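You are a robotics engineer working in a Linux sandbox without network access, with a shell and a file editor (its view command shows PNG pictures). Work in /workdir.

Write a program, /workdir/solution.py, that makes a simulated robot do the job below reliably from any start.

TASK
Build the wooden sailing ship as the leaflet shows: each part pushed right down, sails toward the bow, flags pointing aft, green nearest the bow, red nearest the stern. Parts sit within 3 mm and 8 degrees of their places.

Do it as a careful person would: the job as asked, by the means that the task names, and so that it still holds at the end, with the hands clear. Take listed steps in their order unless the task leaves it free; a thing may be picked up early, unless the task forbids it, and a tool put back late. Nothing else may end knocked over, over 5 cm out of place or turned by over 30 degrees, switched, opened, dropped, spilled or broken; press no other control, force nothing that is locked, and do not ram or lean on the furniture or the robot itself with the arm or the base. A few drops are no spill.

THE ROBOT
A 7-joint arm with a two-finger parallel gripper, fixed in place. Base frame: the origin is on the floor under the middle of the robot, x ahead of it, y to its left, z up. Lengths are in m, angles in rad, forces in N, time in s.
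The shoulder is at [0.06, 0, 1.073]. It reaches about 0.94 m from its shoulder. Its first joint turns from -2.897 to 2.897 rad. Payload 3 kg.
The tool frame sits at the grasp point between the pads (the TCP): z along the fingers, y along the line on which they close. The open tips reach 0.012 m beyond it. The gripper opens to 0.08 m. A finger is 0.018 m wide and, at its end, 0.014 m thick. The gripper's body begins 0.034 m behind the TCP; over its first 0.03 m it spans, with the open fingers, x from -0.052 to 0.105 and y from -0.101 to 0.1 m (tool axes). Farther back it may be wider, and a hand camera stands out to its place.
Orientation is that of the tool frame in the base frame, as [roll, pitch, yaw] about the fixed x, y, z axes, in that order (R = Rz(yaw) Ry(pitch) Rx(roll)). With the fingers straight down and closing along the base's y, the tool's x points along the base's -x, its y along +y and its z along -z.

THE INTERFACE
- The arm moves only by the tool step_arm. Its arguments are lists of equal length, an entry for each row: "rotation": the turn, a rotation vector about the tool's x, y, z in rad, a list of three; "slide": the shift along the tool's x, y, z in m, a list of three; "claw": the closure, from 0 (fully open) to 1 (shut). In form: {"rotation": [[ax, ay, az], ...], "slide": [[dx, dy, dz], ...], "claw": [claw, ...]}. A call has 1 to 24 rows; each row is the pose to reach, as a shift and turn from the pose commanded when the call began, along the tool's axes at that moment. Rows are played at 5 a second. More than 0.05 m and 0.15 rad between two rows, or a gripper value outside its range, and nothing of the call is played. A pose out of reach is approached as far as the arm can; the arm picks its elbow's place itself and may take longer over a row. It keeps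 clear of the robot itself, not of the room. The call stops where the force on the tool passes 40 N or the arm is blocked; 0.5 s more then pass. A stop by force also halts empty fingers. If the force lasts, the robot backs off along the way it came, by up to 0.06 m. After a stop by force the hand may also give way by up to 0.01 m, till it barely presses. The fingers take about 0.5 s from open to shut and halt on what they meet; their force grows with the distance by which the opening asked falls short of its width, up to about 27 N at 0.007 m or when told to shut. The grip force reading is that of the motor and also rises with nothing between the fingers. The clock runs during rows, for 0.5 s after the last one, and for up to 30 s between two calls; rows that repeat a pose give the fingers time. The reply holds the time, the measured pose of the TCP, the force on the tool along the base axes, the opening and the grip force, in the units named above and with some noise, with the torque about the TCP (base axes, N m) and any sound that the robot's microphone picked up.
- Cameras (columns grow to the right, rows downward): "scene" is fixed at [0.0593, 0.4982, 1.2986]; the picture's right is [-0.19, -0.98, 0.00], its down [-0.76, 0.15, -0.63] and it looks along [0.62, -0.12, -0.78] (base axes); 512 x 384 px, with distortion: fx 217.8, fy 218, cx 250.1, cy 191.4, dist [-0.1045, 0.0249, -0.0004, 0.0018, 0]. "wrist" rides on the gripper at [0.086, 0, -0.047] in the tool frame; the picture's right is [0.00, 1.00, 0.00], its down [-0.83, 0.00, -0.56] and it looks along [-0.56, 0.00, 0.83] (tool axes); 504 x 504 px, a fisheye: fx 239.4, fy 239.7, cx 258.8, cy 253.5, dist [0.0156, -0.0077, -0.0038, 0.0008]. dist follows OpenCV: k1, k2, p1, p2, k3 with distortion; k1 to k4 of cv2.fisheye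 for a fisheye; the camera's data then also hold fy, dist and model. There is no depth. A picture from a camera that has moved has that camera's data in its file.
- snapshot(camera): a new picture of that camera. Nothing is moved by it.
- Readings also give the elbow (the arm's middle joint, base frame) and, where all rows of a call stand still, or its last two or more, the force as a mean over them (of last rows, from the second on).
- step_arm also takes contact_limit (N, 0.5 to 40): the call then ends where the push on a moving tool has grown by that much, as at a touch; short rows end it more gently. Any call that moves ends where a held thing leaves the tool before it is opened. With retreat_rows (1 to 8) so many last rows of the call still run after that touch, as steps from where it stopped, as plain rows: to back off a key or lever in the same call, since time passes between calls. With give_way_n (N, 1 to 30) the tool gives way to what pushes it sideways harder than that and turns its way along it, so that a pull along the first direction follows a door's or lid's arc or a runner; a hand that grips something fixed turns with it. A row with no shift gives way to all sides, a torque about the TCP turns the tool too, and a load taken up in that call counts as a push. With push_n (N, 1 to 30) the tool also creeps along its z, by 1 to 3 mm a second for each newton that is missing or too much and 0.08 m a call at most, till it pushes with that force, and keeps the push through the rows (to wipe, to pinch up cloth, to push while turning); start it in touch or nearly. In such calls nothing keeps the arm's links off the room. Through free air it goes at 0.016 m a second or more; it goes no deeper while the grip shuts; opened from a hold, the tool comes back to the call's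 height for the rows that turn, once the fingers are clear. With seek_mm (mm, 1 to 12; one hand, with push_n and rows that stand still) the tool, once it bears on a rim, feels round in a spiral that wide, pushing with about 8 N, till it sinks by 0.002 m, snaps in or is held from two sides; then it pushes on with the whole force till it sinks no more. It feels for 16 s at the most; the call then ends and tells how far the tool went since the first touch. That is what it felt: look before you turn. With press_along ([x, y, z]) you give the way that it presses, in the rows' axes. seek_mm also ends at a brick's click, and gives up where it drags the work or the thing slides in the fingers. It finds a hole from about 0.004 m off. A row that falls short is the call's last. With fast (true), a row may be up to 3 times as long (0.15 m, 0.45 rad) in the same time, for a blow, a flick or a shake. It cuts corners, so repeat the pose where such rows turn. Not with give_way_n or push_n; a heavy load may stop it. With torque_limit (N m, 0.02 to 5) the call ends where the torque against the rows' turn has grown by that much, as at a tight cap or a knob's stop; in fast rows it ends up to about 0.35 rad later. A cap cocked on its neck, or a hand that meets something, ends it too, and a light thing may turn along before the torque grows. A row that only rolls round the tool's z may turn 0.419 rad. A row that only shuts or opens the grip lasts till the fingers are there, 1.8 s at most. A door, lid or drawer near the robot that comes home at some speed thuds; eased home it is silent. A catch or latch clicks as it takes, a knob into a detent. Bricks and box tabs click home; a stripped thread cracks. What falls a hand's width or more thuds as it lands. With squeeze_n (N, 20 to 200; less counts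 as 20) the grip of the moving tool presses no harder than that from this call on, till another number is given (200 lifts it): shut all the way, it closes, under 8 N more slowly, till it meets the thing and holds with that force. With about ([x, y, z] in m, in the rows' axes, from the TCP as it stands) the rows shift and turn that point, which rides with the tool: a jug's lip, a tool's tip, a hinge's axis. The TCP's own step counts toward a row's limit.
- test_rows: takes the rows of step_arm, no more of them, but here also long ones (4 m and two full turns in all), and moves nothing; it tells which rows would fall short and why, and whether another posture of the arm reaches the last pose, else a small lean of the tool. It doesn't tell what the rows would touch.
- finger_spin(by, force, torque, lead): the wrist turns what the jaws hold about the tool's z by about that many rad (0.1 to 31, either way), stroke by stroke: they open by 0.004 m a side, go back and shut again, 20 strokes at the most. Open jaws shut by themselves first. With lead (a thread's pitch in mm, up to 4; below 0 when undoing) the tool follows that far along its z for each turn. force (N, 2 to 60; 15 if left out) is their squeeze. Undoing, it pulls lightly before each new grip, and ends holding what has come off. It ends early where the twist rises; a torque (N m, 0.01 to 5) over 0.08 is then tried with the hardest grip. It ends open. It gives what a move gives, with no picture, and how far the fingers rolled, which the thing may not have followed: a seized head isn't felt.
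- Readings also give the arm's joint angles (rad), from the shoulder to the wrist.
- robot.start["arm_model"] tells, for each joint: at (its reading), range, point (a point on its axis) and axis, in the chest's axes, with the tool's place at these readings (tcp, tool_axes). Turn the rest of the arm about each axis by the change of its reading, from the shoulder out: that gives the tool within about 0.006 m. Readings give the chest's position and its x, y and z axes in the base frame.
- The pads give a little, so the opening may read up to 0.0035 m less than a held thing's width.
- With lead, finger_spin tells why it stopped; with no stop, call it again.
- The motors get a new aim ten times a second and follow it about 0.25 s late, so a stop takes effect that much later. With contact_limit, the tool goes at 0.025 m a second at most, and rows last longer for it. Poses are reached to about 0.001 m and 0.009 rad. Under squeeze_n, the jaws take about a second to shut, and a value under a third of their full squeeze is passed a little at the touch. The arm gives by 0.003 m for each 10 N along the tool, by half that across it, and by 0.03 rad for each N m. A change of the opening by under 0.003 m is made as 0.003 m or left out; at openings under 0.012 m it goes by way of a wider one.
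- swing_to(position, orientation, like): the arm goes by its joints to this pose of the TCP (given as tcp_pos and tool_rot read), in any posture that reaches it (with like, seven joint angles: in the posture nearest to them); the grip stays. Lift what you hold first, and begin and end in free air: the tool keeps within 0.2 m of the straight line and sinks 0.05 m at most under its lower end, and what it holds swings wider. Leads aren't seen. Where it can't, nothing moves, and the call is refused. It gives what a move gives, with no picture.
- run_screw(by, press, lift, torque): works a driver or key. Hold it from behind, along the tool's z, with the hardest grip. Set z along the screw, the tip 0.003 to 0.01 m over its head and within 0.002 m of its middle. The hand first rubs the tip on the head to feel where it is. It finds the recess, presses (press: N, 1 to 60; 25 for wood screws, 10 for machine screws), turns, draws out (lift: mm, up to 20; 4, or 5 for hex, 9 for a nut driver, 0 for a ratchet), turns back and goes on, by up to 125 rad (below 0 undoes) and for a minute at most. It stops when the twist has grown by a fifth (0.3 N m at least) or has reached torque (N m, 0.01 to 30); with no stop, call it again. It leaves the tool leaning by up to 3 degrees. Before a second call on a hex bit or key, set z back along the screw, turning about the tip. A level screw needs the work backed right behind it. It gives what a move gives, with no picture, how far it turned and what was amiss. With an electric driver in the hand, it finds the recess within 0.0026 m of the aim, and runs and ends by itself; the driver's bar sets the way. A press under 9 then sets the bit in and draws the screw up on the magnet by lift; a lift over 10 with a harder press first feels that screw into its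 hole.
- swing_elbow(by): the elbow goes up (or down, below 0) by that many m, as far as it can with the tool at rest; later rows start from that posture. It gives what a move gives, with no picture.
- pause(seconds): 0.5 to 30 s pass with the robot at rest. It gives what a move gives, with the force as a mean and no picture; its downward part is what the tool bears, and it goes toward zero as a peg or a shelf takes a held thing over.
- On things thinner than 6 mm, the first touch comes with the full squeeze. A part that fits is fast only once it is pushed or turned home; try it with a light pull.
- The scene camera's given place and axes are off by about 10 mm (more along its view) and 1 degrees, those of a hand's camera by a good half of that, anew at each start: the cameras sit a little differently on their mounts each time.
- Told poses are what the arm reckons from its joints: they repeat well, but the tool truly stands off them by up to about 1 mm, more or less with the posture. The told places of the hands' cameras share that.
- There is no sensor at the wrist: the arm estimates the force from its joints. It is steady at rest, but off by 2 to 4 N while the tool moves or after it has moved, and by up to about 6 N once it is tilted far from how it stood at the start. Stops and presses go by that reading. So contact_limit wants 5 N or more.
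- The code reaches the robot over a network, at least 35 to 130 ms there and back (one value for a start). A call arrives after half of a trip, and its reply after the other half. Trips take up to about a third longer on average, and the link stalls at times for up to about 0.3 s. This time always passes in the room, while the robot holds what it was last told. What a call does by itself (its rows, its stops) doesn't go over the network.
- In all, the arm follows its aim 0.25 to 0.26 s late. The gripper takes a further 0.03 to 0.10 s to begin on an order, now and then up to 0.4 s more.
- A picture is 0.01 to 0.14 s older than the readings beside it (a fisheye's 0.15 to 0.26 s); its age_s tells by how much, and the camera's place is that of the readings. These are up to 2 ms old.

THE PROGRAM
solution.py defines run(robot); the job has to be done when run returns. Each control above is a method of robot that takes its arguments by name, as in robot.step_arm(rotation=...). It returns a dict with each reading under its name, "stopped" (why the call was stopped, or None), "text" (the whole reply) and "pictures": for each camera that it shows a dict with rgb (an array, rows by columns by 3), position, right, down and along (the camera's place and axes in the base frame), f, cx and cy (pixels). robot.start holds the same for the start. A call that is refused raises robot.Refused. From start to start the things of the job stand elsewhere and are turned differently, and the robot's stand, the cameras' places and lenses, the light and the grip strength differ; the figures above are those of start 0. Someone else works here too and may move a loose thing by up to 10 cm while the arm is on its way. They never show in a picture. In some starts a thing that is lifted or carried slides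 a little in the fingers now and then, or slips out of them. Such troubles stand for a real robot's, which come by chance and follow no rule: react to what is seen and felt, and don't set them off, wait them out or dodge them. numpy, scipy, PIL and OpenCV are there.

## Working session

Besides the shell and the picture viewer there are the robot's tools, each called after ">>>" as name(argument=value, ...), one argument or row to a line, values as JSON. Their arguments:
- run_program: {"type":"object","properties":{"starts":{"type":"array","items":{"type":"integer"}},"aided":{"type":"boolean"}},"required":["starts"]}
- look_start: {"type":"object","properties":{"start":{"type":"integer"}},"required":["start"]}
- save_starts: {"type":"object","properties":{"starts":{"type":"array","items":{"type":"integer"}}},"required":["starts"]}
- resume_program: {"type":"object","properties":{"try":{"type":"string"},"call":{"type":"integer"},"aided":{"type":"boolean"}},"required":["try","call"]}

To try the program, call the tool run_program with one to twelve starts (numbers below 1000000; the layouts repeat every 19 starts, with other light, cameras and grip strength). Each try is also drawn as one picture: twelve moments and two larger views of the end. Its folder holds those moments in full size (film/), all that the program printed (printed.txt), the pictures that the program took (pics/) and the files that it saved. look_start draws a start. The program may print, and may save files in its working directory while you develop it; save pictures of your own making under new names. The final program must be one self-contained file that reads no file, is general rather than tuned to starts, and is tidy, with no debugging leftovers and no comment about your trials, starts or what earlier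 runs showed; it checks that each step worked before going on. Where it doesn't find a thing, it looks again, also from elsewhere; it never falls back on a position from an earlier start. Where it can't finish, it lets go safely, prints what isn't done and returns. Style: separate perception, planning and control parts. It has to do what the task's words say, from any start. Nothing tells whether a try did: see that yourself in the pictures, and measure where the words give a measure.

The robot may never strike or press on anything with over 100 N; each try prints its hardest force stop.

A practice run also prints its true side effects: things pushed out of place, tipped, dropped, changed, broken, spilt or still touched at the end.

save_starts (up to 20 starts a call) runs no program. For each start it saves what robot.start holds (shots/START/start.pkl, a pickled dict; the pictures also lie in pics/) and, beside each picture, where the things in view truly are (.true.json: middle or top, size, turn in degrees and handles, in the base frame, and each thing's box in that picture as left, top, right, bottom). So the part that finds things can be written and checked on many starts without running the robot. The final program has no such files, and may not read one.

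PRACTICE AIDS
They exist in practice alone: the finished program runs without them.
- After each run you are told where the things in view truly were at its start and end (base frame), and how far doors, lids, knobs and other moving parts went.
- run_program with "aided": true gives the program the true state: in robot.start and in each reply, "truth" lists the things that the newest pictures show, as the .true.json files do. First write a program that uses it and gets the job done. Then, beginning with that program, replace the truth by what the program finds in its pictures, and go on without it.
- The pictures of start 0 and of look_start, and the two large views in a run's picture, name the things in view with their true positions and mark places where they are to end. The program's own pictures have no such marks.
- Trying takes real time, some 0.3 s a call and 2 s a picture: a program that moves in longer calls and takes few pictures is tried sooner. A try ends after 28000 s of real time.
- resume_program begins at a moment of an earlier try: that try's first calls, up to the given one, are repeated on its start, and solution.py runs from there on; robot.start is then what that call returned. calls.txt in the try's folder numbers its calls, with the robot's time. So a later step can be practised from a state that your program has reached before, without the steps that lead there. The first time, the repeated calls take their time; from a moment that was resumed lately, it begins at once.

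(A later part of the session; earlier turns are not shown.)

```bash
cd /workdir && cat src/i_moves.py
```

```text
# =============================================================================
# Planning: moves
# =============================================================================

# The part to take and how. With a seat, it is meant for that seat; direct tells whether it gets there in this grasp.
Move = collections.namedtuple("Move", "cost thing stance seat direct")
NO_MOVE = Move(np.inf, None, None, None, False)


class Planner:
    def __init__(self, kin, scene):
        self.kin, self.scene = kin, scene

    def seat_poses(self, seat):
        return [self.scene.hull.pose @ T for T in seat.poses]

    def seat_site(self, seat, grasps, without=()):
        return Site(self.kin, seat.kind, self.seat_poses(seat), grasps, self.scene.obstacles(without))

    def pick_site(self, thing, without=(), more=(), grasps=None):
        grasps = grasps_of(thing.kind) if grasps is None else grasps
        return Site(self.kin, thing.kind, [thing.pose], grasps, self.scene.obstacles([thing, *without], more))

    def tipping(self, thing, without=(), more=()):
        """The stance from which to tip over a sail that stands on its back, or None; its width is zero."""
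        if not on_its_back(thing.kind, thing.pose):
            return None
        obstacles, (fallen, paths) = self.scene.obstacles([thing, *without], more), tipping_push(thing)
        fallen, stances = Body(thing.shape, fallen), []
        others = [other for other in self.scene.loose if other is not thing and other not in without]
        if apply(inverse(self.scene.bench), fallen.middle)[1] < 0.02 or any(fallen.clearance(other.skin).min() < 6 * MM for other in others):
            return None
        for path in paths:
            grasps = Grasps(inverse(thing.pose) @ path, *np.zeros((2, len(path))))
            site = Site(self.kin, thing.kind, [thing.pose], grasps, obstacles)
            if np.isfinite(cost := site.costs(range(len(path))).max()):
                stances.append(site.stance(0))
                stances[-1].cost = cost + 0.5 * abs(thing.pose[:3, 2] @ path[0][:3, 1])
        return min(stances, key=lambda stance: stance.cost, default=None)

    def finishing(self, kind, site=None):
        """For each grasp, the cost of putting the part into the seat at the site; with no site, of holding it upright."""
        return tilt_cost(grasps_of(kind).poses) if site is None else site.costs(range(len(site.grasps))).min(0)

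    def values(self, kind, finishing):
        """The regrasp values; each detour that was made already makes a further one look dearer."""
        from_rest, by_rest = regrasp_values(kind, finishing)
        return from_rest, by_rest + self.scene.detours[kind]

    def covering(self, thing):
        """The loose parts that lie over this one."""
        def lies_over(other):
            points = apply(other.pose, other.shape.rough)
            points = points[thing.clearance(points) > 1.5 * MM]
            return thing.hides(thing.middle - 5 * EZ, points).sum() > 2

        return [other for other in neighbours(thing, self.scene.loose, 0.0) if lies_over(other)]

    def in_the_way(self, move):
        """The loose parts that hinder the hand in the move."""
        tool, others = move.stance.tool, [other for other in self.scene.loose if other is not move.thing]
        shifts = np.outer(RISE, tool[2, :3])
        shifts = np.r_[shifts, shifts + move.stance.way @ tool[:3, :3]]
        rooms = [hand_room(apply(inverse(tool) @ other.pose, other.shape.rough), move.stance.width, shifts) for other in others]
        return [others[k] for k in np.argsort(rooms) if rooms[k] < 0.5]

    def best_move(self, pairs, without=(), more=(), limit=np.inf):
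        """The cheapest way to begin with one of the pairs of a part and its seat; with no seat, the part is put aside."""
        def weigh(thing, seat, site, onward, then=None):
            nonlocal best
            stance, cost = best_pick(site, onward + delays[seat], then, best.cost)
            if stance:
                best = Move(cost, thing, stance, seat, then is not None)

        best = NO_MOVE._replace(cost=limit)
        sites = {thing: self.pick_site(thing, without, more) for thing in dict(pairs)}
        delays = {seat: 0.4 * k for k, seat in enumerate(dict.fromkeys(seat for _, seat in pairs))}
        targets = {seat: seat and self.seat_site(seat, grasps_of(seat.kind), sites) for seat in delays}
        values = functools.cache(lambda kind, seat: self.values(kind, self.finishing(kind, targets[seat])))
        for thing, seat in pairs:
            if seat:
                weigh(thing, seat, sites[thing], 0.0, targets[seat])
        for thing, seat in pairs:
            if best.cost > MOVE_COST + 1 + delays[seat]:
                weigh(thing, seat, sites[thing], values(thing.kind, seat)[1])
                if stance := self.tipping(thing, without, more):
                    cost = stance.cost + values(thing.kind, seat)[0][leaning_rest(thing.kind)] + delays[seat] + MOVE_COST * (1 if seat else 2)
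                    best = min(best, Move(cost, thing, stance, seat, False), key=lambda move: move.cost)
        for thing, seat in pairs:
            if best.cost > MOVE_COST + 3 + delays[seat]:
                grasps, rests, costs = makeshifts(thing)
                onward = (costs + values(thing.kind, seat)[0][rests]).min(1) + MOVE_COST + self.scene.detours[thing.kind]
                weigh(thing, seat, self.pick_site(thing, without, more, grasps), onward)
        return best if best.thing else NO_MOVE

    def next_move(self, pairs, depth=2):
        """The best move for one of the pairs, or one that puts aside a part which is in the way."""
        best = self.best_move([(thing, seat) for thing, seat in pairs if not self.covering(thing)])
        for thing, seat in dict(pairs[::-1]).items():
            if depth and best.cost > 2 * MOVE_COST + 1:
                free = self.best_move([(thing, seat)], self.scene.loose, limit=best.cost - MOVE_COST)
                blockers = list(dict.fromkeys(self.covering(thing) + self.in_the_way(free))) if free.thing else []
                for blocker in blockers[:2]:
                    first = self.next_move([(blocker, None)], depth - 1)
                    cost = free.cost + first.cost + MOVE_COST * (len(blockers) - 1)
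                    best = min(best, first._replace(cost=cost), key=lambda move: move.cost)
        return best

    def move_toward(self, seats):
        """The best move toward filling one of the seats. At need it pulls a part from under another, or goes closer to things."""
        pairs = [(thing, seat) for seat in seats for thing in self.scene.loose if thing.kind is seat.kind]
        pairs = [pair for pair in pairs if globals().get("DEV", {}).get("only", pair[0]) is pair[0]]  #DBG
        best, caution = NO_MOVE, 1.0
        for plan, self.scene.caution, risk in ((self.next_move, 1.0, 0), (self.next_move, 0.1, 6), (self.best_move, 1.0, 15), (self.best_move, 0.1, 20)):
            if best.cost > risk + 2 * MOVE_COST and (move := plan(pairs)).cost + risk < best.cost:
                best, caution = move._replace(cost=move.cost + risk), self.scene.caution
        self.scene.caution = caution
        return best

    def precaution(self, seats):
        """A move that puts aside a part which would be hard to get at once these seats are filled."""
        coming = self.scene.as_seated(seats)
        for thing in self.scene.loose:
            if any(np.linalg.norm((thing.middle - part.middle)[:2]) < 0.13 + part.shape.radius for part in coming):
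                finishing = self.finishing(thing.kind)
                onward = np.minimum(finishing, regrasp_values(thing.kind, finishing)[1])
                later = best_pick(self.pick_site(thing, self.scene.loose, coming), onward)[1]
                if later > MOVE_COST + 1:
                    later = min(later, self.best_move([(thing, None)], self.scene.loose, coming, later).cost)
                    if self.best_move([(thing, None)], self.scene.loose, limit=later - 1.5).thing:
                        move = self.next_move([(thing, None)])
                        if move.thing:
                            return move
        return NO_MOVE

    def free_places(self, kind, obstacles, covered, hand):
        """A few good places on the bench for each heading, with their costs, for a part that covers these points.

        hand: the points of the hand that lays it there.
        """
        along = apply(inverse(self.scene.bench), self.scene.hull.middle)[0]
        grid = np.mgrid[along - 0.45:along + 0.45:0.01, 0.05:0.4:0.01, 0:1].reshape(3, -1).T
        spots = apply(self.scene.bench, grid)
        low, tall = obstacles.floor_plan(MM), obstacles.floor_plan(0.04)[obstacles.cells(spots)]
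        reach = np.linalg.norm((spots - self.kin.shoulder)[:, :2], axis=1)
        siting = ramp(tall, 0.15, 0.06) + ramp(grid[:, 1] - kind.shape.radius, 0.08, 0.03) + ramp(abs(reach - 0.53), 0, 0.25)
        heights = cv2.dilate(obstacles.heights, np.ones((5, 5)))
        covered, hand = thinned(covered * (1, 1, 0), 8 * MM), thinned(hand[hand[:, 2] < 0.12], 0.025)
        for R in (turn(EZ * yaw * DEG) for yaw in range(0, 360, 30)):
            room = low[obstacles.cells(spots[:, None] + covered @ R.T)].min(1)
            costs = siting + ramp(room, 0.035, 0.016) + 20 * (room < 8 * MM)
            ranks = costs + 5 * (heights[obstacles.cells(spots[:, None] + hand @ R.T)] > BENCH_Z + hand[:, 2] - 4 * MM).any(1)
            for _ in range(6):
                best = ranks.argmin()
                yield pose(R, spots[best]), costs[best]
                ranks[np.linalg.norm(spots - spots[best], axis=1) < 0.06] = np.inf

    def releases(self, kind, grasp, from_rest):
        """A few good ways to let the held part go: its pose over the bench, its rest and the cost; and the grasps that they take."""
        if by_flap(kind, grasp)[0]:
            return [(on_hub_edge(grasp), leaning_rest(kind), 0)], rolling_path(grasp).only([0, -1])
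        heights, rests, costs = (table[0] for table in lay_options(kind, grasp))
        totals = np.minimum(costs, 30) + np.minimum(from_rest[rests], 20) * (1 + self.scene.detours[kind] / 4)
        leans = {*np.argsort(totals)[:2], *(np.argmin(totals + weight * tilt_cost(LEANING)) for weight in (1, 3, 10, 1000))}
        return [(pose(LEANING[k, :3, :3] @ grasp.poses[0, :3, :3].T, heights[k] * EZ), rests[k], totals[k] - tilt_cost(LEANING[k]))
                for k in leans], grasp

    def lay_down(self, kind, grasp, seat=None):
        """The stance in which to lay the held part on the bench, and the pose to which it should come; it is meant for the seat."""
        finishing = self.finishing(kind, seat and self.seat_site(seat, grasps_of(kind)))
        from_rest, by_rest = self.values(kind, finishing)
        releases, grasps = self.releases(kind, grasp, from_rest)
        coming = self.scene.as_seated(itertools.chain(*STEPS) if seat is None else [])
        crowd, options = self.scene.obstacles(more=coming), []
        for at, rest, cost in releases:
            fallen = shifted(toppled(kind, at, kind.rests[rest][0]), -BENCH_Z * EZ)
            poses = pose(None, -apply(fallen, kind.centre) * (1, 1, 0)) @ [shifted(at, 0.1 * MM * EZ), fallen]
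            covered, hand = spread_over(poses, kind.shape.rough), spread_over(poses[0] @ grasps.poses, PALM.rough)
            for place, siting in self.free_places(kind, crowd, np.concatenate(covered), np.concatenate(hand)):
                options.append((*place @ poses, rest, cost + siting))
        site = Site(self.kin, kind, [at for at, *_ in options], grasps, self.scene.obstacles())
        costs = site.costs(range(len(grasps))).max(1) + [cost for *_, cost in options]
        best, least = (None, None), np.inf
        for k in np.argsort(costs)[:40]:
            if costs[k] < least - 0.3:
                _, fallen, rest, _ = options[k]
                thing = Thing(kind, squared(kind, fallen))
                onward = best_pick(self.pick_site(thing, more=coming), np.minimum(finishing, by_rest), limit=from_rest[rest] + 4)[1]
                if stance := self.tipping(thing, more=coming):
                    onward = min(onward, stance.cost + MOVE_COST + from_rest[leaning_rest(kind)])
                cost = costs[k] + np.clip(np.nan_to_num(onward - min(from_rest[rest], 20)), 0, 5)
                if cost < least:
                    best, least = (site.stances[k, 0], thing.pose), cost
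        return best
```

```bash
cd /workdir && cat src/k_look.py
```

```text
# =============================================================================
# Control: going places and looking
# =============================================================================

class Scout:
    """Takes the hand over the things on the bench, and keeps the scene up to date with what the camera shows."""

    def __init__(self, arm, kin, scene):
        self.arm, self.kin, self.scene = arm, kin, scene
        self.rng = np.random.default_rng(0)
        self.hold = None
        self.suspects = []  # places near which a thing has gone missing

    def travel(self, goal):
        """Takes the hand to the goal, or as near above it as is safe; tells whether that is within reach."""
        arm, obstacles = self.arm, self.scene.obstacles(more=self.scene.as_seated(self.scene.ever_filled))
        for _ in range(3):
            poses = route(self.kin, obstacles, arm.aim, arm.joints, goal, self.hold and self.hold.body())
            if poses is None:
                return False
            try:
                if gap(poses[0], arm.aim)[0] > 2 * MM:
                    arm.move(poses[0])
                if self.kin.elbow_sag(arm.joints) > 0.02:
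                    log("  elbow", arm.joints)  #DBG
                    arm.raise_elbow()
                arm.follow(poses, arm.FAST)
                return True
            except FellShort:
                log("  untangle", arm.joints)  #DBG
                arm.raise_elbow()
        return False

    def look(self):
        view = self.arm.look()
        if self.hold:
            self.hold.follow(view)
        return view

    def tour(self, goals):
        return [self.look() for goal in goals if self.travel(goal)]

    def camera_at(self, eye, yaw, dip):
        """The tool's pose in which the camera is at the eye and looks toward yaw, down by dip."""
        along, right = level(yaw) * np.cos(dip) - EZ * np.sin(dip), level(yaw + np.pi / 2)
        return pose(np.array([right, np.cross(along, right), along]).T, eye) @ inverse(self.arm.mount)

    def within_reach(self, eye, reach=0.68):
        outward = (eye - self.kin.shoulder) * (1, 1, 0)
        return eye - unit(outward) * max(0, np.linalg.norm(outward) - reach)

    def both_sides(self, tool):
        """Views from either side of a pose of the tool, or from the pose itself where those are out of reach."""
        side = 0.04 * unit(tool[:3, 1] * (1, 1, 0))
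        side *= np.sign((self.arm.tool[:3, 3] - tool[:3, 3]) @ side) or 1
        views = self.tour([shifted(tool, side), shifted(tool, -side)])
        return views if len(views) == 2 else views + self.tour([tool])

    def aimed_at(self, centre, eye, yaw):
        """The tool's pose for a view of the centre from the eye, or from as near to there as the arm reaches."""
        eyes = [self.within_reach(eye, reach) for reach in np.arange(0.72, 0.45, -0.03)]
        dips = [np.arctan2(eye[2] - BENCH_Z, (centre - eye) @ level(yaw)) for eye in eyes]
        tools = [self.camera_at(eye, yaw, np.clip(dip, 48 * DEG, 80 * DEG)) for eye, dip in zip(eyes, dips)]
        return tools[self.kin.solve(tools, margin=0.2)[1].argmax()]

    def around(self, centre, height=0.21):
        """Views of a place from all sides."""
        yaw = heading(centre - self.kin.shoulder)
        places = [(-0.14, 0), (-0.05, 0.12), (0.08, 0.08), (0, 0), (0.08, -0.08), (-0.05, -0.12)]
        return self.tour(self.aimed_at(centre, (*centre[:2], BENCH_Z + height) + turn(EZ * yaw) @ (x, y, 0), yaw) for x, y in places)

    def overview(self, angles):
        """Views from high above, in these directions from the robot."""
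        angles = sorted(angles, reverse=heading(self.arm.tool[:3, 3]) > np.mean(angles))
        return self.tour(self.camera_at(0.42 * level(angle) + 1.13 * EZ, angle, 68 * DEG) for angle in angles)

    def find_ship(self):
        """Finds the bench and the hull, and from the hull how the camera sits on the hand."""
        scene = self.scene
        for angles in ((0, 40, 80), (100, 60, 20, -20), (-40, 10, 50, 120)):
            views = self.overview(np.multiply(angles, DEG))
            scene.bench = find_bench(views, self.rng)
            scene.hull = find_hull(views, scene.bench, self.rng)
            if scene.hull:
                along, across, _ = apply(inverse(scene.bench), scene.hull.pose[:3, 3])
                scene.fixtures = [Thing(LEAFLET, scene.bench @ pose(None, (along + x, across + 0.11, 0))) for x in (-0.2, 0.2)]
                View.mount_error = np.eye(4)
                support = calibrate_on(scene.hull, self.tour(self.hull_viewpoints()), self.rng)
                log("hull %.2f" % support, show(scene.hull.pose), show(View.mount_error))  #DBG
                if support > 0.6:
                    return
        raise Stuck("the hull was not found")

    def hull_viewpoints(self):
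        for yaw, dip, x in ((-90, 65, -0.03), (-45, 75, 0.02), (0, 56, -0.03), (0, 80, 0.04), (45, 75, -0.07), (90, 65, 0), (135, 60, 0), (180, 55, 0)):
            yaw, dip = heading(self.scene.bench[:3, 1]) + yaw * DEG, dip * DEG
            eye = apply(self.scene.hull.pose, (x, 0, 0.076)) - 0.19 * (level(yaw) * np.cos(dip) - EZ * np.sin(dip))
            yield self.camera_at(eye, yaw, dip)

    def sweep(self, shift=0.0):
        """Views of the whole work place, in three rows along the bench."""
        bench = self.scene.bench
        middle, facing = apply(inverse(bench), self.scene.hull.middle)[0], heading(bench[:3, 1])
        places = middle + shift + np.linspace(0.48, -0.48, 7) * (np.sign(apply(inverse(bench), self.arm.tool[:3, 3])[0] - middle) or 1)
        goals = []
        for across, height, dip in ((0.26, 0.28, 66), (0.11, 0.28, 66), (-0.04, 0.23, 56)):
            for eye in (self.within_reach(apply(bench, (along, across, height))) for along in places):
                goals.append(self.camera_at(eye, facing + np.clip(heading(eye) - facing, -0.5, 0.5) / 2, dip * DEG))
            places = places[::-1]
        return self.tour(goals)

    def survey(self):
        """Finds everything on the bench."""
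        scene = self.scene
        self.find_ship()
        views = self.sweep()
        self.follow_ship(nearest_views(views, scene.hull.middle, 4))
        leaflet = find_leaflet(views, scene.bench, scene.hull, self.rng)
        scene.fixtures = [leaflet] if leaflet else scene.fixtures
        volume = self.discover(views, apply(scene.bench, (apply(inverse(scene.bench), scene.hull.middle)[0], 0.26, 0)), (0.66, 0.33))
        scene.clutter = find_clutter(volume, scene.things)

    def discover(self, views, centre, reach, on_deck=False):
        """Looks for the things that are lacking, so far to either side of the centre, along and across the bench."""
        scene = self.scene
        middle = apply(inverse(scene.bench), centre)[:2]
        low, high = np.maximum(middle - reach, (-9, -0.066)), np.maximum(middle + reach, (-9, 0.1))
        volume = Volume(scene.bench, (*low, 0), (*high, 0.3 if on_deck else 0.15), views, [] if on_deck else scene.ship)
        for thing in scene.things:
            volume.erase(thing)
        found = find_things(volume, scene.lacking(), views, scene.things, self.rng)
        for thing in found:
            if thing.kind in PARTS:
                thing.pose = squared(thing.kind, refitted(thing, nearest_views(views, thing.middle, 6), scene.things + found).pose)
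        scene.add(found)
        log("found", [desc(t) for t in found] if len(found) < 5 else len(found), "lacking", [k.name for k in scene.lacking()])  #DBG
        return volume

    def search(self, centre):
        """Looks round a place for what has been moved or has fallen."""
        log("search", centre)  #DBG
        views = self.around(centre)
        self.audit(views, centre)
        if np.linalg.norm((self.scene.hull.middle - centre)[:2]) < 0.3 and self.follow_ship(views):
            self.audit_seats(views)
        self.suspects = [place for place in self.suspects if np.linalg.norm((place - centre)[:2]) > 0.06]
        for on_deck in (False, True):
            if self.scene.lacking() and (not on_deck or self.scene.hull.clearance(np.array([[*centre[:2], BENCH_Z + 0.05]]))[0] < 0.12):
                self.discover(views, centre, (0.18, 0.18), on_deck)

    def search_suspects(self):
        for _ in range(len(self.suspects)):
            if self.suspects:
                self.search(self.suspects.pop())

    def search_everywhere(self):
        scene = self.scene
        views = self.sweep(self.rng.uniform(-0.08, 0.08))
        self.audit(views, scene.hull.middle, np.inf)
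        self.follow_ship(nearest_views(views, scene.hull.middle, 4))
        self.audit_seats(views)
        self.discover(views, apply(scene.bench, (apply(inverse(scene.bench), scene.hull.middle)[0], 0.26, 0)), (0.7, 0.33))

    def lose(self, thing):
        self.scene.remove(thing)
        self.suspects.append(thing.middle)

    def screens(self, view, thing):
        """Whatever may hide the thing in the view."""
        return [other for other in self.scene.things if other is not thing] + ([self.hold.body(view.tool)] if self.hold else [])

    def clear_views(self, thing, views, share=0.7):
        return [view for view in nearest_views(views, thing.middle, 4) if np.linalg.norm(view.eye - thing.middle) < 0.33
                and share_in_view(thing, view, neighbours(thing, self.screens(view, thing), 0.12)) > share]

    def sighting(self, thing, views, spread=(2 * MM,) * 3 + (0.05,) * 3, reaches=(5, 3, 2)):
        """The thing as the views show it near where it is believed to be."""
        return settle(Thing(thing.kind, thing.pose), views, self.screens(views[-1], thing), reaches, spread)

    def audit(self, views, centre, reach=0.22):
        """Checks that the things near a place are still where they were; tells whether they all are."""
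        present = np.linalg.norm((self.scene.hull.middle - centre)[:2]) > reach + 0.1 or self.follow_ship(views, False)
        for thing in self.scene.loose + self.scene.fixtures:
            if thing.kind is not LEAFLET and np.linalg.norm((thing.middle - centre)[:2]) < reach and (clear := self.clear_views(thing, views)):
                merit = self.sighting(thing, clear).merit
                if merit < 0.35: log("  audit", desc(thing), "%.2f" % merit, len(clear), "%.2f" % np.linalg.norm(clear[0].eye - thing.middle))  #DBG
                if merit < 0.15:
                    self.lose(thing)
                    present = False
        return present

    def sits(self, part, views):
        """Whether the views agree with a part of the ship being in its place."""
        seen = self.sighting(part, views)
        apart, angle = gap(seen.pose, part.pose)
        log("  sits", desc(part), "%.2f" % seen.merit, len(views), show(inverse(part.pose) @ seen.pose), off_truth(part))  #DBG
        return seen.merit > 0.13 and (seen.merit < 0.5 or apart < 7 * MM and angle < 12 * DEG)

    def audit_seats(self, views):
        """Checks which seats are filled, as far as the views show them. What bears a part that sits must sit too."""
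        scene, bearing, seats = self.scene, set(), list(itertools.chain(*STEPS))
        for seat in filter(scene.seated.get, seats[::-1]):
            part = scene.seated[seat]
            clear = [] if seat in bearing else self.clear_views(part, views)
            if seat in bearing or len(clear) > 1 and self.sits(part, clear):
                bearing.add(seat.base)
            elif len(clear) > 1:
                log("UNSEAT", seat.name)  #DBG
                scene.unseat(seat)
                self.suspects.append(part.middle)
        for seat in seats:
            if seat not in scene.seated and scene.lacking()[seat.kind] and (seat.base is None or seat.base in scene.seated):
                for part in (Thing(seat.kind, scene.hull.pose @ T) for T in seat.poses):
                    least = 0.35 if seat in scene.ever_filled else 0.55
                    if (clear := self.clear_views(part, views, 0.4)) and self.sighting(part, clear).merit > least and self.sits(part, clear):
                        scene.fill(seat, part)
                        break

    def follow_ship(self, views, closely=True):
        """Tells whether the ship is still where it was, and finds it anew if not. Close views also refine its pose."""
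        scene = self.scene
        views = [view for view in views if share_in_view(scene.hull, view, []) > 0.4]
        if not views:
            return True
        hull = self.sighting(scene.hull, views, (2 * MM,) * 3 + (0.02,) * 3)
        apart, angle = gap(hull.pose, scene.hull.pose)
        if hull.merit < 0.45 or apart > 2 * MM: log("  hull %.2f" % hull.merit, closely, show(inverse(scene.hull.pose) @ hull.pose))  #DBG
        if hull.merit < 0.3 or apart > 6 * MM:
            return self.find_ship_again()
        if closely:
            scene.move_ship(hull.pose)
        return True

    def find_ship_again(self):
        """Looks for the ship from high above; tells whether it has stayed where it was."""
        scene, before = self.scene, self.scene.hull.pose
        views = self.overview(heading(scene.hull.middle) + np.array([-25, 0, 25]) * DEG)
        rough = find_hull(views, scene.bench, self.rng, before)
        tried = []
        for start in [before] + [rough.pose] * bool(rough):
            for _ in range(2):
                scene.move_ship(start)
                tried.append(self.sighting(scene.hull, views, (0.01,) * 3 + (0.05,) * 3, (8, 5, 3, 2)))
                start = tried[-1].pose
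        hull = max(tried, key=lambda thing: thing.merit)
        log("  hull again", ["%.2f" % t.merit for t in tried], show(inverse(before) @ hull.pose))  #DBG
        scene.move_ship(hull.pose if hull.merit > 0.35 else before)
        if hull.merit <= 0.35:
            raise Trouble("the hull is not to be seen")
        apart, angle = gap(hull.pose, before)
        return apart < 6 * MM and angle < 2 * DEG
```

```bash
cd /workdir && cat src/e_find.py
```

```text
# =============================================================================
# Perception: finding the kit's things
# =============================================================================

class Volume:
    """A box of space above the bench, in cells.

    evidence[m] tells how well each cell fits material m in the views; evidence[BENCH] how likely it is filled at all.
    """

    CELL = 3 * MM

    def __init__(self, bench, low, high, views, screens):
        """low and high are corners in the bench's frame; screens are bodies known to block the sight."""
        self.frame = bench @ pose(None, low) @ np.diag([self.CELL] * 3 + [1]) @ pose(None, (0.5, 0.5, 0.5))
        self.unframe = np.linalg.inv(self.frame)
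        self.counts = np.ceil(np.subtract(high, low) / self.CELL).astype(int)
        self.evidence = np.zeros((len(TONES), *self.counts), np.uint8)
        sights = [(view, view.bare, view.mask & ~view.covered_by(screens)) for view in views]
        nx, ny, nz = self.counts - 1
        for x, y in itertools.product(range(1, nx, 16), range(1, ny, 16)):
            self.fill(np.mgrid[x:min(x + 16, nx), y:min(y + 16, ny), :nz].reshape(3, -1).T, sights)
        before_floor = self.evidence[:, :, :max(0, int((0.03 - low[1]) / self.CELL))]
        before_floor[BENCH] = np.minimum(before_floor[BENCH], np.delete(before_floor, [BENCH, DARK], 0).max(0) | 1)

    def fill(self, cells, sights):
        """Drops the cells through which two views see the bare bench, and rates the others."""
        points = apply(self.frame, cells).astype(np.float32)
        middle = points.mean(0)
        sights = sorted(sights, key=lambda s: np.linalg.norm(s[0].eye - middle))
        sights = list(itertools.islice((s for s in sights if s[0].mask[s[0].index(points[::397])].any()), 10))
        doubts, left = np.zeros(len(points), np.uint8), np.arange(len(points))
        for view, bare, _ in sights:
            doubts[left] += bare[view.index(points[left])]
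            left = left[doubts[left] < 2]
        points = points[left]
        total, weight = np.zeros((len(left), len(TONES)), np.float32), np.full(len(left), 0.2, np.float32)
        for view, _, clear in sights:
            at = view.index(points)
            near = clear[at] / np.float32(np.sum((view.eye - middle) ** 2) / 0.05)
            total += near[:, None] * view.materials[at]
            weight += near
        total /= weight[:, None]
        total[:, BENCH] = np.clip(255 - 2 * total[:, BENCH], 2, 255)
        self.evidence[(slice(None), *cells[left].T)] = total.T / (1 + doubts[left])

    def cells_with(self, material, least):
        cells = np.flatnonzero(self.evidence[material] > 255 * least)
        return apply(self.frame, np.transpose(np.unravel_index(cells, self.counts)))

    def look_up(self, poses, points, materials):
        """The evidence (0 to 255) for the materials at the points, for each of the poses."""
        poses = (self.unframe @ poses)[:, :3].astype(np.float32)
        poses[:, :, 3] += 0.5
        points = np.c_[points, np.ones(len(points))].T.astype(np.float32)
        found = []
        for some in np.array_split(poses, len(poses) * points.size // 100000 + 1):
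            flat = materials.astype(np.int32)
            for axis, count in enumerate(self.counts.tolist()):
                flat = flat * count + (some[:, axis] @ points).clip(0, count - 1).astype(np.int32)
            found.append(self.evidence.take(flat))
        return np.concatenate(found)

    def erase(self, body, margin=CELL):
        """Takes out the cells that the body accounts for."""
        ends = apply(self.unframe @ body.pose, body.shape.corners)
        low, high = (np.maximum(e, 0).astype(int) for e in (ends.min(0) - margin / self.CELL, ends.max(0) + margin / self.CELL + 2))
        cells = np.argwhere(self.evidence[(BENCH, *map(slice, low, high))]) + low
        self.evidence[(slice(None), *cells[body.clearance(apply(self.frame, cells)) < margin].T)] = 0


@functools.cache
def probes(shape, count):
    """Points to test a pose with, and what to find there: the materials under the skin, and air beyond the edges."""
    shares = np.sqrt(np.bincount(shape.skin_materials, minlength=GREY)[:GREY] / len(shape.skin_materials))
    shares[shares < 0.25] = 0
    picks = [np.flatnonzero(shape.skin_materials == m)[:int(count * share / shares.sum())] for m, share in enumerate(shares)]
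    picks = np.concatenate(picks)
    outward = unit(shape.edge_left + shape.edge_right + 0.3 * unit(shape.edge_points - shape.middle))
    around = np.random.default_rng(0).permutation(shape.edge_points + 7 * MM * outward)
    around = around[shape.clearance(around) > 4 * MM][:count]
    return (np.r_[shape.skin_points[picks] - MM * shape.skin_normals[picks], around],
            np.r_[shape.skin_materials[picks], np.full(len(around), BENCH)])


def likeness(volume, shape, poses, count):
    """How well the volume shows the shape at each of the poses."""
    points, materials = probes(shape, count)
    groups = (materials[:, None] == np.unique(materials)).astype(np.float32)
    crowded, *each = (volume.look_up(poses, points, materials) @ (groups / groups.sum(0) / 255)).T
    sunk = BENCH_Z - (poses[:, 2, :3] @ shape.outmost.T).min(1) - poses[:, 2, 3]
    return np.exp(np.log(np.add(each, 0.02)).mean(0)) * abs(1 - crowded) ** 1.5 * np.clip(1.5 - sunk / (6 * MM), 0.05, 1)


def scatter(volume, kind, rng, tries, loosely):
    """Random poses that put the kind's most telling material on cells that show it: at rest on the bench, or anyhow."""
    shape = kind.shape
    material = max(set(shape.skin_materials) - {GREY}, key=lambda m: (m > DARK or m == CLOTH, np.sum(shape.skin_materials == m)))
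    cells = volume.cells_with(material, 0.4)
    if not len(cells):
        return np.eye(4)[None]
    odds = np.array([margin * (len(kind.rests) if T[2, 2] > 0.99 else 1) + 0.03 for T, margin in kind.rests])
    poses = rng.choice([T for T, _ in kind.rests], tries, p=odds / odds.sum())
    if loosely:
        poses[:, :3] = turn(rng.normal(0, (0.15, 0.4, 0), (tries, 3))) @ poses[:, :3]
    poses[:, :3] = turn(np.outer(rng.uniform(0, 2 * np.pi, tries), EZ)) @ poses[:, :3]
    anchors = rng.choice(shape.skin_points[shape.skin_materials == material], tries)
    anchors = (poses[:, :3, :3] @ anchors[..., None])[..., 0] + poses[:, :3, 3]
    cells = cells[np.argsort(cells[:, 2])]
    first, last = (np.searchsorted(cells[:, 2], BENCH_Z + anchors[:, 2] + z) for z in (-4 * MM, 0.09 if loosely else 4 * MM))
    chosen = cells[np.minimum(first + (rng.random(tries) ** 2 * (last - first)).astype(int), len(cells) - 1)]
    poses[:, :3, 3] += chosen - anchors
    if not loosely:
        poses[:, 2, 3] += BENCH_Z + anchors[:, 2] - chosen[:, 2]
    return poses


def propose(volume, kind, rng, count, loosely):
    """The likeliest poses of a kind, bred from random ones."""
    shape = kind.shape
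    poses = scatter(volume, kind, rng, 60000, loosely)
    scores = likeness(volume, shape, poses, 30)
    play = 1.0 if loosely else 0.0
    for keep, brood, step in ((40, 25, 6), (20, 25, 5), (10, 30, 4), (6, 40, 3), (4, 40, 2), (2, 60, 1.2)):
        poses = np.repeat(poses[distinct(shape, poses, scores, keep * count)], brood, 0)
        twists = rng.normal(size=(len(poses), 6)) * (1, 1, play, play, play, 1) * step * MM * np.repeat([1, 1.5 / shape.radius], 3)
        twists *= rng.random(twists.shape) < 0.6
        twists[::brood] = 0
        middles = poses[:, :3, :3] @ shape.middle + poses[:, :3, 3]
        poses[:, :3, :3] = turn(twists[:, 3:]) @ poses[:, :3, :3]
        poses[:, :3, 3] = middles + twists[:, :3] - poses[:, :3, :3] @ shape.middle
        scores = likeness(volume, shape, poses, 80 if step > 3 else 200)
    return [poses[k] for k in distinct(shape, poses, scores, count) if scores[k] > 0.12]


def distinct(shape, poses, scores, count):
    """The indices of the best poses: no two alike, and only a few at any one place."""
    order = np.argsort(-scores)[:4000]
    middles = (poses[order, :3, :3] @ shape.middle + poses[order, :3, 3]).T.astype(np.float32)
    turns = poses[order, :3, :3].reshape(-1, 9).astype(np.float32)
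    merit, chosen = scores[order] + 1e-6, []
    while len(chosen) < count and merit.any():
        best = merit.argmax()
        chosen.append(order[best])
        apart = np.sqrt(np.square(middles - middles[:, best, None]).sum(0))
        merit[apart < max(15 * MM, 0.6 * shape.radius)] *= 0.3 ** (1 / count ** 0.9)
        merit[(apart < 6 * MM) & (turns @ turns[best] > 2.85)] = 0
    return chosen


def nearest_views(views, point, count):
    showing = [view for view in views if view.mask[view.index(point)]]
    return sorted(showing, key=lambda view: np.linalg.norm(view.eye - point))[:count]


def neighbours(body, bodies, reach=0.06):
    """The other bodies that are near enough to hide a part of this one."""
    return [b for b in bodies if b is not body and b.clearance(body.middle[None])[0] < body.shape.radius + reach]


def colour_match(body, views, others):
    """How well the pixels that should show the body fit its materials."""
    shape = body.shape
    picks = np.flatnonzero(shape.skin_materials != GREY)[:250]
    points, normals = apply(body.pose, shape.skin_points[picks]), shape.skin_normals[picks] @ body.pose[:3, :3].T
    matched = shown = 0
    for view in views:
        facing = np.sum(normals * unit(view.eye - points), 1)
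        seen = np.flatnonzero((facing > 0.2) & view.shows(points))
        for screen in (body, *others):
            seen = seen[~screen.hides(view.eye, points[seen] + 0.3 * MM * normals[seen])]
        matched += facing[seen] @ view.materials[(*view.index(points[seen]), shape.skin_materials[picks[seen]])] / 255
        shown += facing[seen].sum()
    return matched / (shown + 5)


def settle(thing, views, others, reaches=(5, 3, 2), spread=(4 * MM,) * 3 + (0.15,) * 3, frame=None):
    """Fits the thing to the views and rates the result."""
    others = neighbours(thing, others)
    if thing.kind.slots is not None:
        thing.pose, spread = upright(thing.pose), np.multiply(spread, (1, 1, 0.01, 0.001, 0.001, 1))
    support = fit(thing, views, others, reaches, spread, frame) if views else 0
    thing.merit = support * np.sqrt(colour_match(thing, views, others))
    return thing


def best_variant(thing, views, others, rng=None, shakes=0):
    """The best fit among the turns in which the thing looks much the same and some random starts around it."""
    others = [other for other in others if other is not thing]
    variants = [Thing(thing.kind, thing.pose @ pose(turn(EZ * angle * DEG))) for angle in (0, *thing.kind.alike)]
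    best = max((settle(variant, views, others) for variant in variants), key=lambda t: t.merit)
    for _ in range(shakes):
        levers = np.sqrt(np.sum(best.shape.size ** 2) - best.shape.size ** 2) / 2
        twist = np.r_[rng.normal(0, 2.5 * MM, 3), best.pose[:3, :3] @ rng.normal(0, np.minimum(4 * MM / levers, 0.3))]
        shaken = settle(Thing(thing.kind, nudged(best.pose, twist, best.middle)), views, others)
        best = max(best, shaken, key=lambda t: t.merit)
    return best


def overlap(a, b):
    """The larger share of either body's skin that lies inside the other or on it."""
    if np.linalg.norm(a.middle - b.middle) > a.shape.radius + b.shape.radius:
        return 0.0
    return max(np.mean(x.clearance(apply(y.pose, y.shape.skin_points[:300])) < 0.5 * MM) for x, y in ((a, b), (b, a)))


def fits_in(thing, others):
    """Whether the thing rests on something and sinks into nothing, apart from a rack's slot."""
    height = thing.lowest - BENCH_Z
    if height < -8 * MM:
        return False
    if height > 10 * MM and thing.kind not in SAILS:
        if all(other.kind is LEAFLET or other.clearance(thing.skin[:300]).min() > 6 * MM for other in others):
            return False
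    return all(overlap(thing, other) < (0.3 if thing.kind in RACKS or other.kind in RACKS else 0.12) for other in others)


def slot_pose(place, angle):
    return pose(turn(EZ * angle * DEG), np.multiply(place, MM))


def slot_candidates(things, kinds):
    """Parts that may sit in the slots of these things, and racks in whose slots these things may sit."""
    parts = [Thing(kind, rack.pose @ slot_pose(place, angle)) for rack in things
             for kind, place in rack.kind.slots or () if kind in kinds for angle in (0, *rack.kind.alike)]
    racks = [Thing(rack, part.pose @ inverse(slot_pose(place, 0))) for part in things for rack in kinds
             for kind, place in rack.slots or () if kind is part.kind and part.pose[2, 2] > 0.98]
    return parts + [Thing(rack.kind, upright(rack.pose)) for rack in racks if abs(rack.pose[2, 3] - BENCH_Z) < 8 * MM]


def upright(T):
    """The pose, set straight on the bench."""
    return pose(turn(EZ * heading(T[:3, 0])), (*T[:2, 3], BENCH_Z))


def find_things(volume, wanted, views, known, rng):
    """Looks for as many things of each kind as wanted tells, beside the known ones; the plainest are taken first."""
    found, doubtful, missing = [], [], collections.Counter(wanted)

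    def refined(thing, least):
        shakes = 0 if thing.merit > 0.65 else 2 if thing.merit < least - 0.15 else 5
        close = nearest_views(views, thing.middle, 6)
        thing = best_variant(thing, close, known + found, rng, shakes)
        sibling = SIBLINGS.get(thing.kind)
        if sibling and thing.merit > least - 0.1:
            other = best_variant(Thing(sibling, thing.pose), close, known + found, rng, 2)
            return max(thing, other, key=lambda t: t.merit + 2 * t.shape.radius - (not fits_in(t, known + found)))
        return thing

    def take(thing, least):
        if thing.merit <= least:
            doubtful.append(thing)
        elif missing[thing.kind] and fits_in(thing, known + found):
            found.append(thing)
            missing[thing.kind] -= 1
            volume.erase(thing)

    def choose(candidates, least):
        candidates = [t for t in candidates if fits_in(t, known + found)]
        for thing in candidates:
            settle(thing, nearest_views(views, thing.middle, 5), known + found, (6, 4, 2))
        for thing in sorted(candidates, key=lambda t: -t.merit - t.shape.radius):
            if missing[thing.kind] and thing.merit > 0.3 and fits_in(thing, known + found):
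                take(refined(thing, least), least)

    def lacking(kinds):
        return [kind for kind in kinds if missing[kind]]

    def search(kinds, least, loosely):
        choose([Thing(kind, at) for kind in lacking(kinds)
                for at in propose(volume, kind, rng, 2 + 2 * missing[kind], loosely)], least)

    for least, loosely in ((0.6, False), (0.55, True), (0.5, False), (0.48, True), (0.46, True)):
        choose(slot_candidates(known + found, lacking(RACKS)), least - 0.07)
        search(RACKS + [CABIN], least - 0.07, False)
        choose(slot_candidates(known + found, lacking(PARTS)), least - 0.07)
        search(SAILS, least, True)
        search([kind for kind in PARTS if kind not in SAILS], least, loosely)
    for thing in sorted(doubtful, key=lambda t: -t.merit):
        take(thing, 0.42)
    return found
```

```bash
cd /workdir && cat dev/rl.py dev/lg.py dev/t_plan.py dev/build.py; head -c 5000 runs/026_start152/log.txt; ls runs/026_start152 runs/026_start152/pics | head -60
```

```text
from common import *
import os
def rdir(run,start=None): return glob.glob(f'/workdir/runs/{run:03d}_start{"*" if start is None else start}')[0]
class Run:
    def __init__(s,run,start=None):
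        s.dir=rdir(run,start); s.d=pickle.load(open(s.dir+'/state.pkl','rb'))
        s.files=sorted(glob.glob(f'{s.dir}/pics/*_wrist.png'),key=lambda f:int(f.split('/')[-1].split('_')[0]))
        s.files=s.files[len(s.files)-max(len(s.files)-1,0):]
        s.states=s.d['states']; View.mount_error=s.states[0]['mount_error']
    def v(s,p):
        "p as in the log (1-based: the picture just taken)"
        m=s.d['pics'][p-1]; v=View(vw.load(s.files[p-1]),m['tool'],m['opening']); v.truth=m['truth']; v.meta=m; return v
    def state(s,call): return [x for x in s.states if x['call']<=call][-1]
    def scene(s,call):
        st=s.state(call); sc=Scene(); kinds={k.name:k for k in RACKS+PARTS+[LEAFLET]}
        sc.bench,sc.hull,sc.failures=st['bench'],Thing(HULL,st['hull']),st['failures']
        sc.add([Thing(kinds[n],p) for n,p in st['things']]); sc.clutter=st['clutter']
        sc.seated.update({seat:Thing(seat.kind,st['seated'][seat.name]) for seats in STEPS for seat in seats if seat.name in st['seated']})
        return sc
SEATS={s.name:s for seats in STEPS for s in seats}
import sys,glob,re
"usage: lg.py RUN [START [c0 c1]]: unusual events (all lines between calls c0 and c1)"
run=int(sys.argv[1]); start=sys.argv[2] if len(sys.argv)>2 else '*'
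def short(l):
    l=re.sub(r'^ *\d+ c(\d+) p(\d+) +',r'\1/\2 ',l); l=l.replace('-0.0','0').replace('0.0 ','0 ').replace('0.0|','0|').replace('0.0]','0]')
    return re.sub(' +',' ',l).replace(' at the ',' ').replace(' in the ',' ').replace('small sail','ss').replace('large sail','ls')[:190]
for d in sorted(glob.glob(f'/workdir/runs/{run:03d}_start{start}')):
    L=open(d+'/log.txt').read().split('\n'); print('==',d.split('/')[-1],[short(l) for l in L if 'checkpoint' in l][-1:], open(d+'/printed.txt').read()[-90:].replace('\n',' ') if glob.glob(d+'/printed.txt') else '')
    move=None
    for l in L:
        m=re.match(r' *\d+ c(\d+) p(\d+) +(\S+) ?(.*)',l)
        if not m:
            if 'Error' in l: print(l[:200])
            continue
        c,w,r=int(m[1]),m[3],m[4]
        if w=='checkpoint': continue
        if len(sys.argv)>3:
            if int(sys.argv[3])<=c<=int(sys.argv[4]): print(short(l))
            continue
        if w=='MOVE': move=l; continue
        f=[float(x) for x in re.findall(r'(?<![\d.])0\.\d\d(?!\d)',r)[:1]]
        odd=w in('TROUBLE','BLOCKED','TOUCH','UNSEAT','miss','tipped','STOP','SLID','SHORT','SAYS','search','audit') or (w=='found' and (c>70 or 'lacking []' not in r)) or (w=='hull' and 'again' in r)
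        odd|=w in('seen','held','laid','base','sits','pinch') and bool(f) and f[0]<{'sits':.3,'base':.3}.get(w,.45)
        if w=='press':
            s=float(r.split()[2]); odd=s>2.2 or s<-3
        if odd:
            if move: print(short(move)); move=None
            print('  ',short(l))
import sys; sys.path.insert(0,'/workdir/dev')
from data import *
def scene_of(k):
    seed,k=divmod(k,19)
    m,h,b,l=pickle.load(open('/workdir/dev/room.pkl','rb'))[k]
    sc=Scene(); sc.bench=b; sc.hull=Thing(HULL,h); F=found(k)
    sc.clutter=pickle.load(open(f'/workdir/tmp/clutter_{k}.pkl','rb')); sc.add([Thing(LEAFLET,l)]+F)
    for f in sc.loose:
        if f.pose[2,2]>0.99 and abs(f.lowest-.74)<.004: f.pose=upright(f.pose)
    if seed:
        rng=np.random.default_rng(seed*19+k); free=[f for f in sc.loose if f.pose[2,2]>0.99 and abs(f.lowest-.74)<.004]
        for attempt in range(200):
            a,b2=rng.choice(len(free),2); A,B=free[a],free[b2]; old=A.pose,B.pose; pa,pb=A.middle,B.middle
            for f,p in ((A,pb),(B,pa)):
                R=turn(EZ*rng.uniform(0,7)); f.pose=pose(R,(*(p-R@f.shape.middle)[:2],f.pose[2,3]))
            if any(o.clearance(apply(f.pose,f.shape.rough)).min()<0.012 for f in (A,B) for o in neighbours(f,sc.things,0.02)): B.pose=old[1]; A.pose=old[0]
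    r,s=RUN[k]; st=pickle.load(open(f'/workdir/runs/{r:03d}_start{s}/views.pkl','rb'))['start']
    return sc,Planner(Kinematics(st),sc)
def desc(f):
    a,r=np.degrees(np.arctan2(-f.pose[2,0],f.pose[2,2])),np.degrees(np.arcsin(np.clip(f.pose[2,1],-1,1)))
    return f.kind.name+('' if abs(a)+abs(r)<8 else ' a%d r%d'%(a,r))
HOOK=HOOK2=None
def simulate(k):
    sc,P=scene_of(k); t=time.time(); out=[]; n=0
    for step in STEPS:
        prepared=False
        for it in range(14):
            seats=[s for s in step if s not in sc.seated]
            if not seats: break
            sc.caution=1.0; t1=time.time(); m=NO_MOVE if prepared else P.precaution(seats); tag='pre'
            if not m.thing: m=P.move_toward(seats); tag='aside'; out+=['TIGHT']*(sc.caution<1); prepared=True
            if not m.thing and HOOK: HOOK(sc,P,seats)
            if not m.thing: out.append('FAIL '+seats[0].name+str([desc(f) for f in sc.loose if f.kind is seats[0].kind])); sc.loose=[f for f in sc.loose if f.kind is not seats[0].kind]; break
            f=m.thing; d=desc(f); n+=1
            if m.direct:
                sc.remove(f); sc.fill(m.seat,Thing(f.kind,P.seat_poses(m.seat)[0]))
                if m.cost>3.5: out.append('%s direct %.1f'%(d,m.cost))
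            elif m.stance.width==0:
                f.pose=tipping_push(f)[0]; out.append('nudge %s %.1f'%(d,m.cost))
            else:
                sc.remove(f); sc.detours[f.kind]+=1; g=m.stance.grasp; st,at=P.lay_down(f.kind,Grasps(g.poses,[0.004],[0]) if by_flap(f.kind,g)[0] else g,m.seat)
                if st is None:
                    out.append('NOLAY '+d)
                    if HOOK2: HOOK2(sc,P,m)
                    continue
                f.pose=at; sc.add([f]); out.append('%s %s w%.0f->%s %.1f t%.0f'%('regrasp' if m.seat else tag,d,m.stance.width*1e3,desc(f)[len(f.kind.name):],m.cost,time.time()-t1))
        for s in step: sc.seated.setdefault(s,Thing(s.kind,P.seat_poses(s)[0]))
    print(k,'t%.0f'%(time.time()-t),n,'; '.join(out),flush=True)
if __name__=='__main__':
  for k in eval(sys.argv[1]): simulate(k)
import os,sys,glob,pickle,base64,zlib,re
ORDER=['a_geom','b_shape','b2_parts','b3_kinds','c_cam','d_fit','e_find','e2_room','e3_track','f_kin','g_grasp','h_plan','i_moves','j_arm','k_look','l_job']
def source(): return '\n\n\n'.join(open(f'/workdir/src/{f}.py').read().strip('\n') for f in ORDER)+'\n'
if __name__=='__main__':
    s=source()
    if sys.argv[1:2]==['final']:
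        s=''.join(l for l in s.splitlines(True) if not l.rstrip().endswith('#DBG')).replace('          scout.survey()','        scout.survey()')
    else:
        res='None'
        if len(sys.argv)>2:
            d=pickle.load(open(glob.glob(f'/workdir/runs/{sys.argv[1]}*/state.pkl')[0],'rb'))
            st=[x for x in d['states'] if x['call']==int(sys.argv[2])][0]
            res='pickle.loads(zlib.decompress(base64.b64decode(%r)))'%base64.b64encode(zlib.compress(pickle.dumps(dict(state=st,start=d['start']))))
        s+=open('/workdir/dev/dbg.py').read()+(open('/workdir/dev/m_%s.py'%os.environ['MODE']).read() if 'MODE' in os.environ else '')+'\nLIMIT = %s\n'%os.environ.get('LIMIT',55)+'\nimport zlib, base64\nRESUME = '+res+'\n'
    compile(s,'solution.py','exec'); open('/workdir/solution.py','w').write(s); print(len(s.splitlines()),'lines')
   0 c0 p0 /workdir/runs/026_start152 2 True
  30 c20 p10 hull 0.81 [623.1 442.8 740.0|-0.0 -0.0 -40.7] [-2.0 2.6 3.4|0.1 -0.2 0.3]
  30 c20 p10   elbow [ 0.22   0.878  0.665  1.292 -0.545  1.169 -3.004]
  80 c64 p31 found 23 lacking []
  80 c64 p31 checkpoint cpu 50 mem 250/402
  80 c64 p31 MOVE cabin@364,339 -> cabin direct 0.1 w58 tilt 0
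 116 c68 p33   seen 0.69 [0.4 -0.1 0.3|-0.0 0.1 -0.1] T(-1 1 0) y0 t0/0
 116 c68 p33   hull 0.68 False [1.1 3.8 0.0|-0.0 0.0 -0.1]
 119 c71 p34   again 0.62 [-0.1 0.2 -0.2|-0.1 -0.0 -0.1]
 122 c74 p35   again 0.63 [-0.1 -0.0 0.1|0.0 0.0 0.0]
 124 c76 p36   pinch 0.88 open 57.1 1 [-0.0 -0.4 0.1|0.0 -0.0 -0.1]
 127 c79 p37   held 0.85 square [0.1 -0.2 -0.5|0.1 0.2 -0.0] T(-0 -0 -0) y0 t0/0
 131 c83 p39   hull 0.34 True [0.2 0.3 0.0|-0.0 0.0 -0.2]
 131 c83 p39   base 0.51 [-0.0 0.0 0.7|-0.0 -0.1 0.0] held 0.74 T(-0 0 -0) y-0 t0/0
 135 c86 p40   base 0.47 [-0.2 -0.1 0.8|0.0 -0.1 0.0] held 0.82 T(-1 -0 0) y-0 t0/0
 139 c90 p40   press 6 short -0.4 [0.2 0.2] [0. 0.] [ 0.1 -0.1] [0.1 0. ] [-0.5, 0.9, 1.7]
 141 c91 p40   press 14 short -0.5 [0.  0.2] [-0.6, 0.0, 1.4]
 149 c99 p42   SEATED cabin
 149 c99 p42   sits cabin@506,543 0.73 2 [0.0 0.3 -0.3|-0.2 -0.0 -0.1] T(-0 1 -0) y-0 t0/0
 149 c99 p42 checkpoint cpu 55 mem 213/402
 149 c99 p42 MOVE helm@426,280 -> helm direct 2.0 w16 tilt 18
 156 c103 p44   seen 0.53 [-0.6 0.1 -0.0|3.5 1.7 -0.2] T(-0 1 0) y-0 t0/4
 161 c106 p45   again 0.49 [0.0 -0.1 -0.0|-3.5 -1.7 0.2]
 165 c109 p46   again 0.46 [-0.0 0.2 -0.2|-0.0 0.0 -0.2]
 166 c111 p47   pinch 0.88 open 15.5 1 [-0.0 -0.5 -0.2|-0.1 0.4 -0.4]
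 170 c114 p48   held 0.91 square [-1.4 -0.5 -0.4|0.0 0.5 -0.0] T(-1 0 1) y0 t1/1
 176 c119 p50   base 0.56 [-0.7 0.3 -0.0|0.0 0.1 -0.2] held 0.58 T(-0 1 -0) y1 t1/0
 179 c122 p51   base 0.55 [-0.7 0.4 0.2|-0.0 0.0 -0.1] held 0.46 T(0 -0 0) y1 t1/0
 184 c126 p51   press 6 short 0.2 [-0.   0.4] [0.1 0.4] [0.1 0.2] [0.4 0.4] [-0.4, -0.1, 0.6]
 185 c127 p51   press 14 short 0.2 [0.7 0.4] [-0.4, -1.0, 0.0]
 193 c135 p53   SEATED helm
 193 c135 p53   sits helm@516,535 0.32 2 [-0.9 -0.0 -0.3|1.7 2.8 -0.2] T(-1 1 0) y1 t0/0
 193 c135 p53 checkpoint cpu 59 mem 213/402
 244 c177 p74   sits helm@516,536 0.39 3 [-0.7 -0.5 -0.3|-0.0 2.5 0.8] T(-1 0 0) y1 t0/0
 244 c177 p74 found [] lacking []
 244 c177 p74 checkpoint cpu 77 mem 234/411
 244 c177 p74 MOVE small sail a-20 r0@587,167 -> None  4.4 w18 tilt 6
 262 c181 p76   seen 0.58 [-0.1 -0.0 0.3|-0.1 -0.8 0.0] T(0 2 -0) y0 t20/21
 262 c181 p76   hull 0.00 False [0.0 0.0 -0.0|0.0 -0.0 -0.0]
 269 c187 p79   hull again ['0.75', '0.75', '0.75', '0.75'] [-0.0 1.4 0.0|0.0 -0.0 -0.2]
 275 c190 p80   again 0.59 [-0.2 -0.0 0.0|-0.0 0.9 0.0]
 279 c193 p81   again 0.57 [-0.1 0.1 0.4|-0.3 0.3 -0.1]
 280 c195 p82   pinch 0.72 open 17.8 1 [-0.2 -0.8 -0.3|-0.3 -0.1 -0.3]
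 284 c198 p83   held 0.84 square [-0.3 -0.4 -1.2|0.1 0.2 0.1] T(1 2 0) y0 t20/20
 305 c211 p86   laid small sail a-42 r0@582,202 0.65 [1.2 0.4 -0.5|0.0 0.0 0.1] T(-0 2 1) y-0 t43/43
 305 c211 p86 checkpoint cpu 91 mem 212/411
 305 c211 p86 search [0.58668939 0.16729122 0.75598668]
 318 c223 p92 checkpoint cpu 93 mem 212/411
 367 c265 p113   sits helm@515,536 0.34 4 [0.0 -0.4 0.5|0.4 0.7 -0.2] T(-0 0 0) y1 t0/0
 367 c265 p113 found [] lacking []
 367 c265 p113 checkpoint cpu 111 mem 240/417
 425 c307 p134   sits helm@516,535 0.41 3 [-0.0 -0.6 -0.3|-0.1 -1.7 -0.2] T(-1 1 0) y1 t0/0
 425 c307 p134 found [] lacking []
 425 c307 p134 checkpoint cpu 129 mem 239/417
 483 c349 p155   sits helm@515,536 0.37 4 [-0.1 -0.5 -0.7|-0.7 1.1 -0.1] T(-0 0 0) y1 t0/0
 483 c349 p155 found [] lacking []
 483 c349 p155 checkpoint cpu 153 mem 239/420
 551 c391 p176   sits helm@515,535 0.35 4 [-0.1 -0.6 0.2|0.1 -0.4 0.4] T(-0 1 0) y1 t0/0
 551 c391 p176 found [] lacking []
 551 c391 p176 checkpoint cpu 178 mem 243/421
 551 c391 p176 checkpoint cpu 187 mem 243/421
runs/026_start152:
calls.txt
film
film.png
log.txt
pics
printed.txt
solution.py
state.pkl

runs/026_start152/pics:
000_scene.json
000_scene.png
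000_wrist.json
000_wrist.png
002_wrist.json
002_wrist.png
005_wrist.json
005_wrist.png
007_wrist.json
007_wrist.png
010_wrist.json
010_wrist.png
012_wrist.json
012_wrist.png
015_wrist.json
015_wrist.png
017_wrist.json
017_wrist.png
020_wrist.json
020_wrist.png
022_wrist.json
022_wrist.png
025_wrist.json
025_wrist.png
030_wrist.json
030_wrist.png
032_wrist.json
032_wrist.png
035_wrist.json
035_wrist.png
037_wrist.json
037_wrist.png
039_wrist.json
039_wrist.png
042_wrist.json
042_wrist.png
044_wrist.json
044_wrist.png
046_wrist.json
046_wrist.png
049_wrist.json
049_wrist.png
051_wrist.json
051_wrist.png
053_wrist.json
053_wrist.png
056_wrist.json
056_wrist.png
058_wrist.json
```

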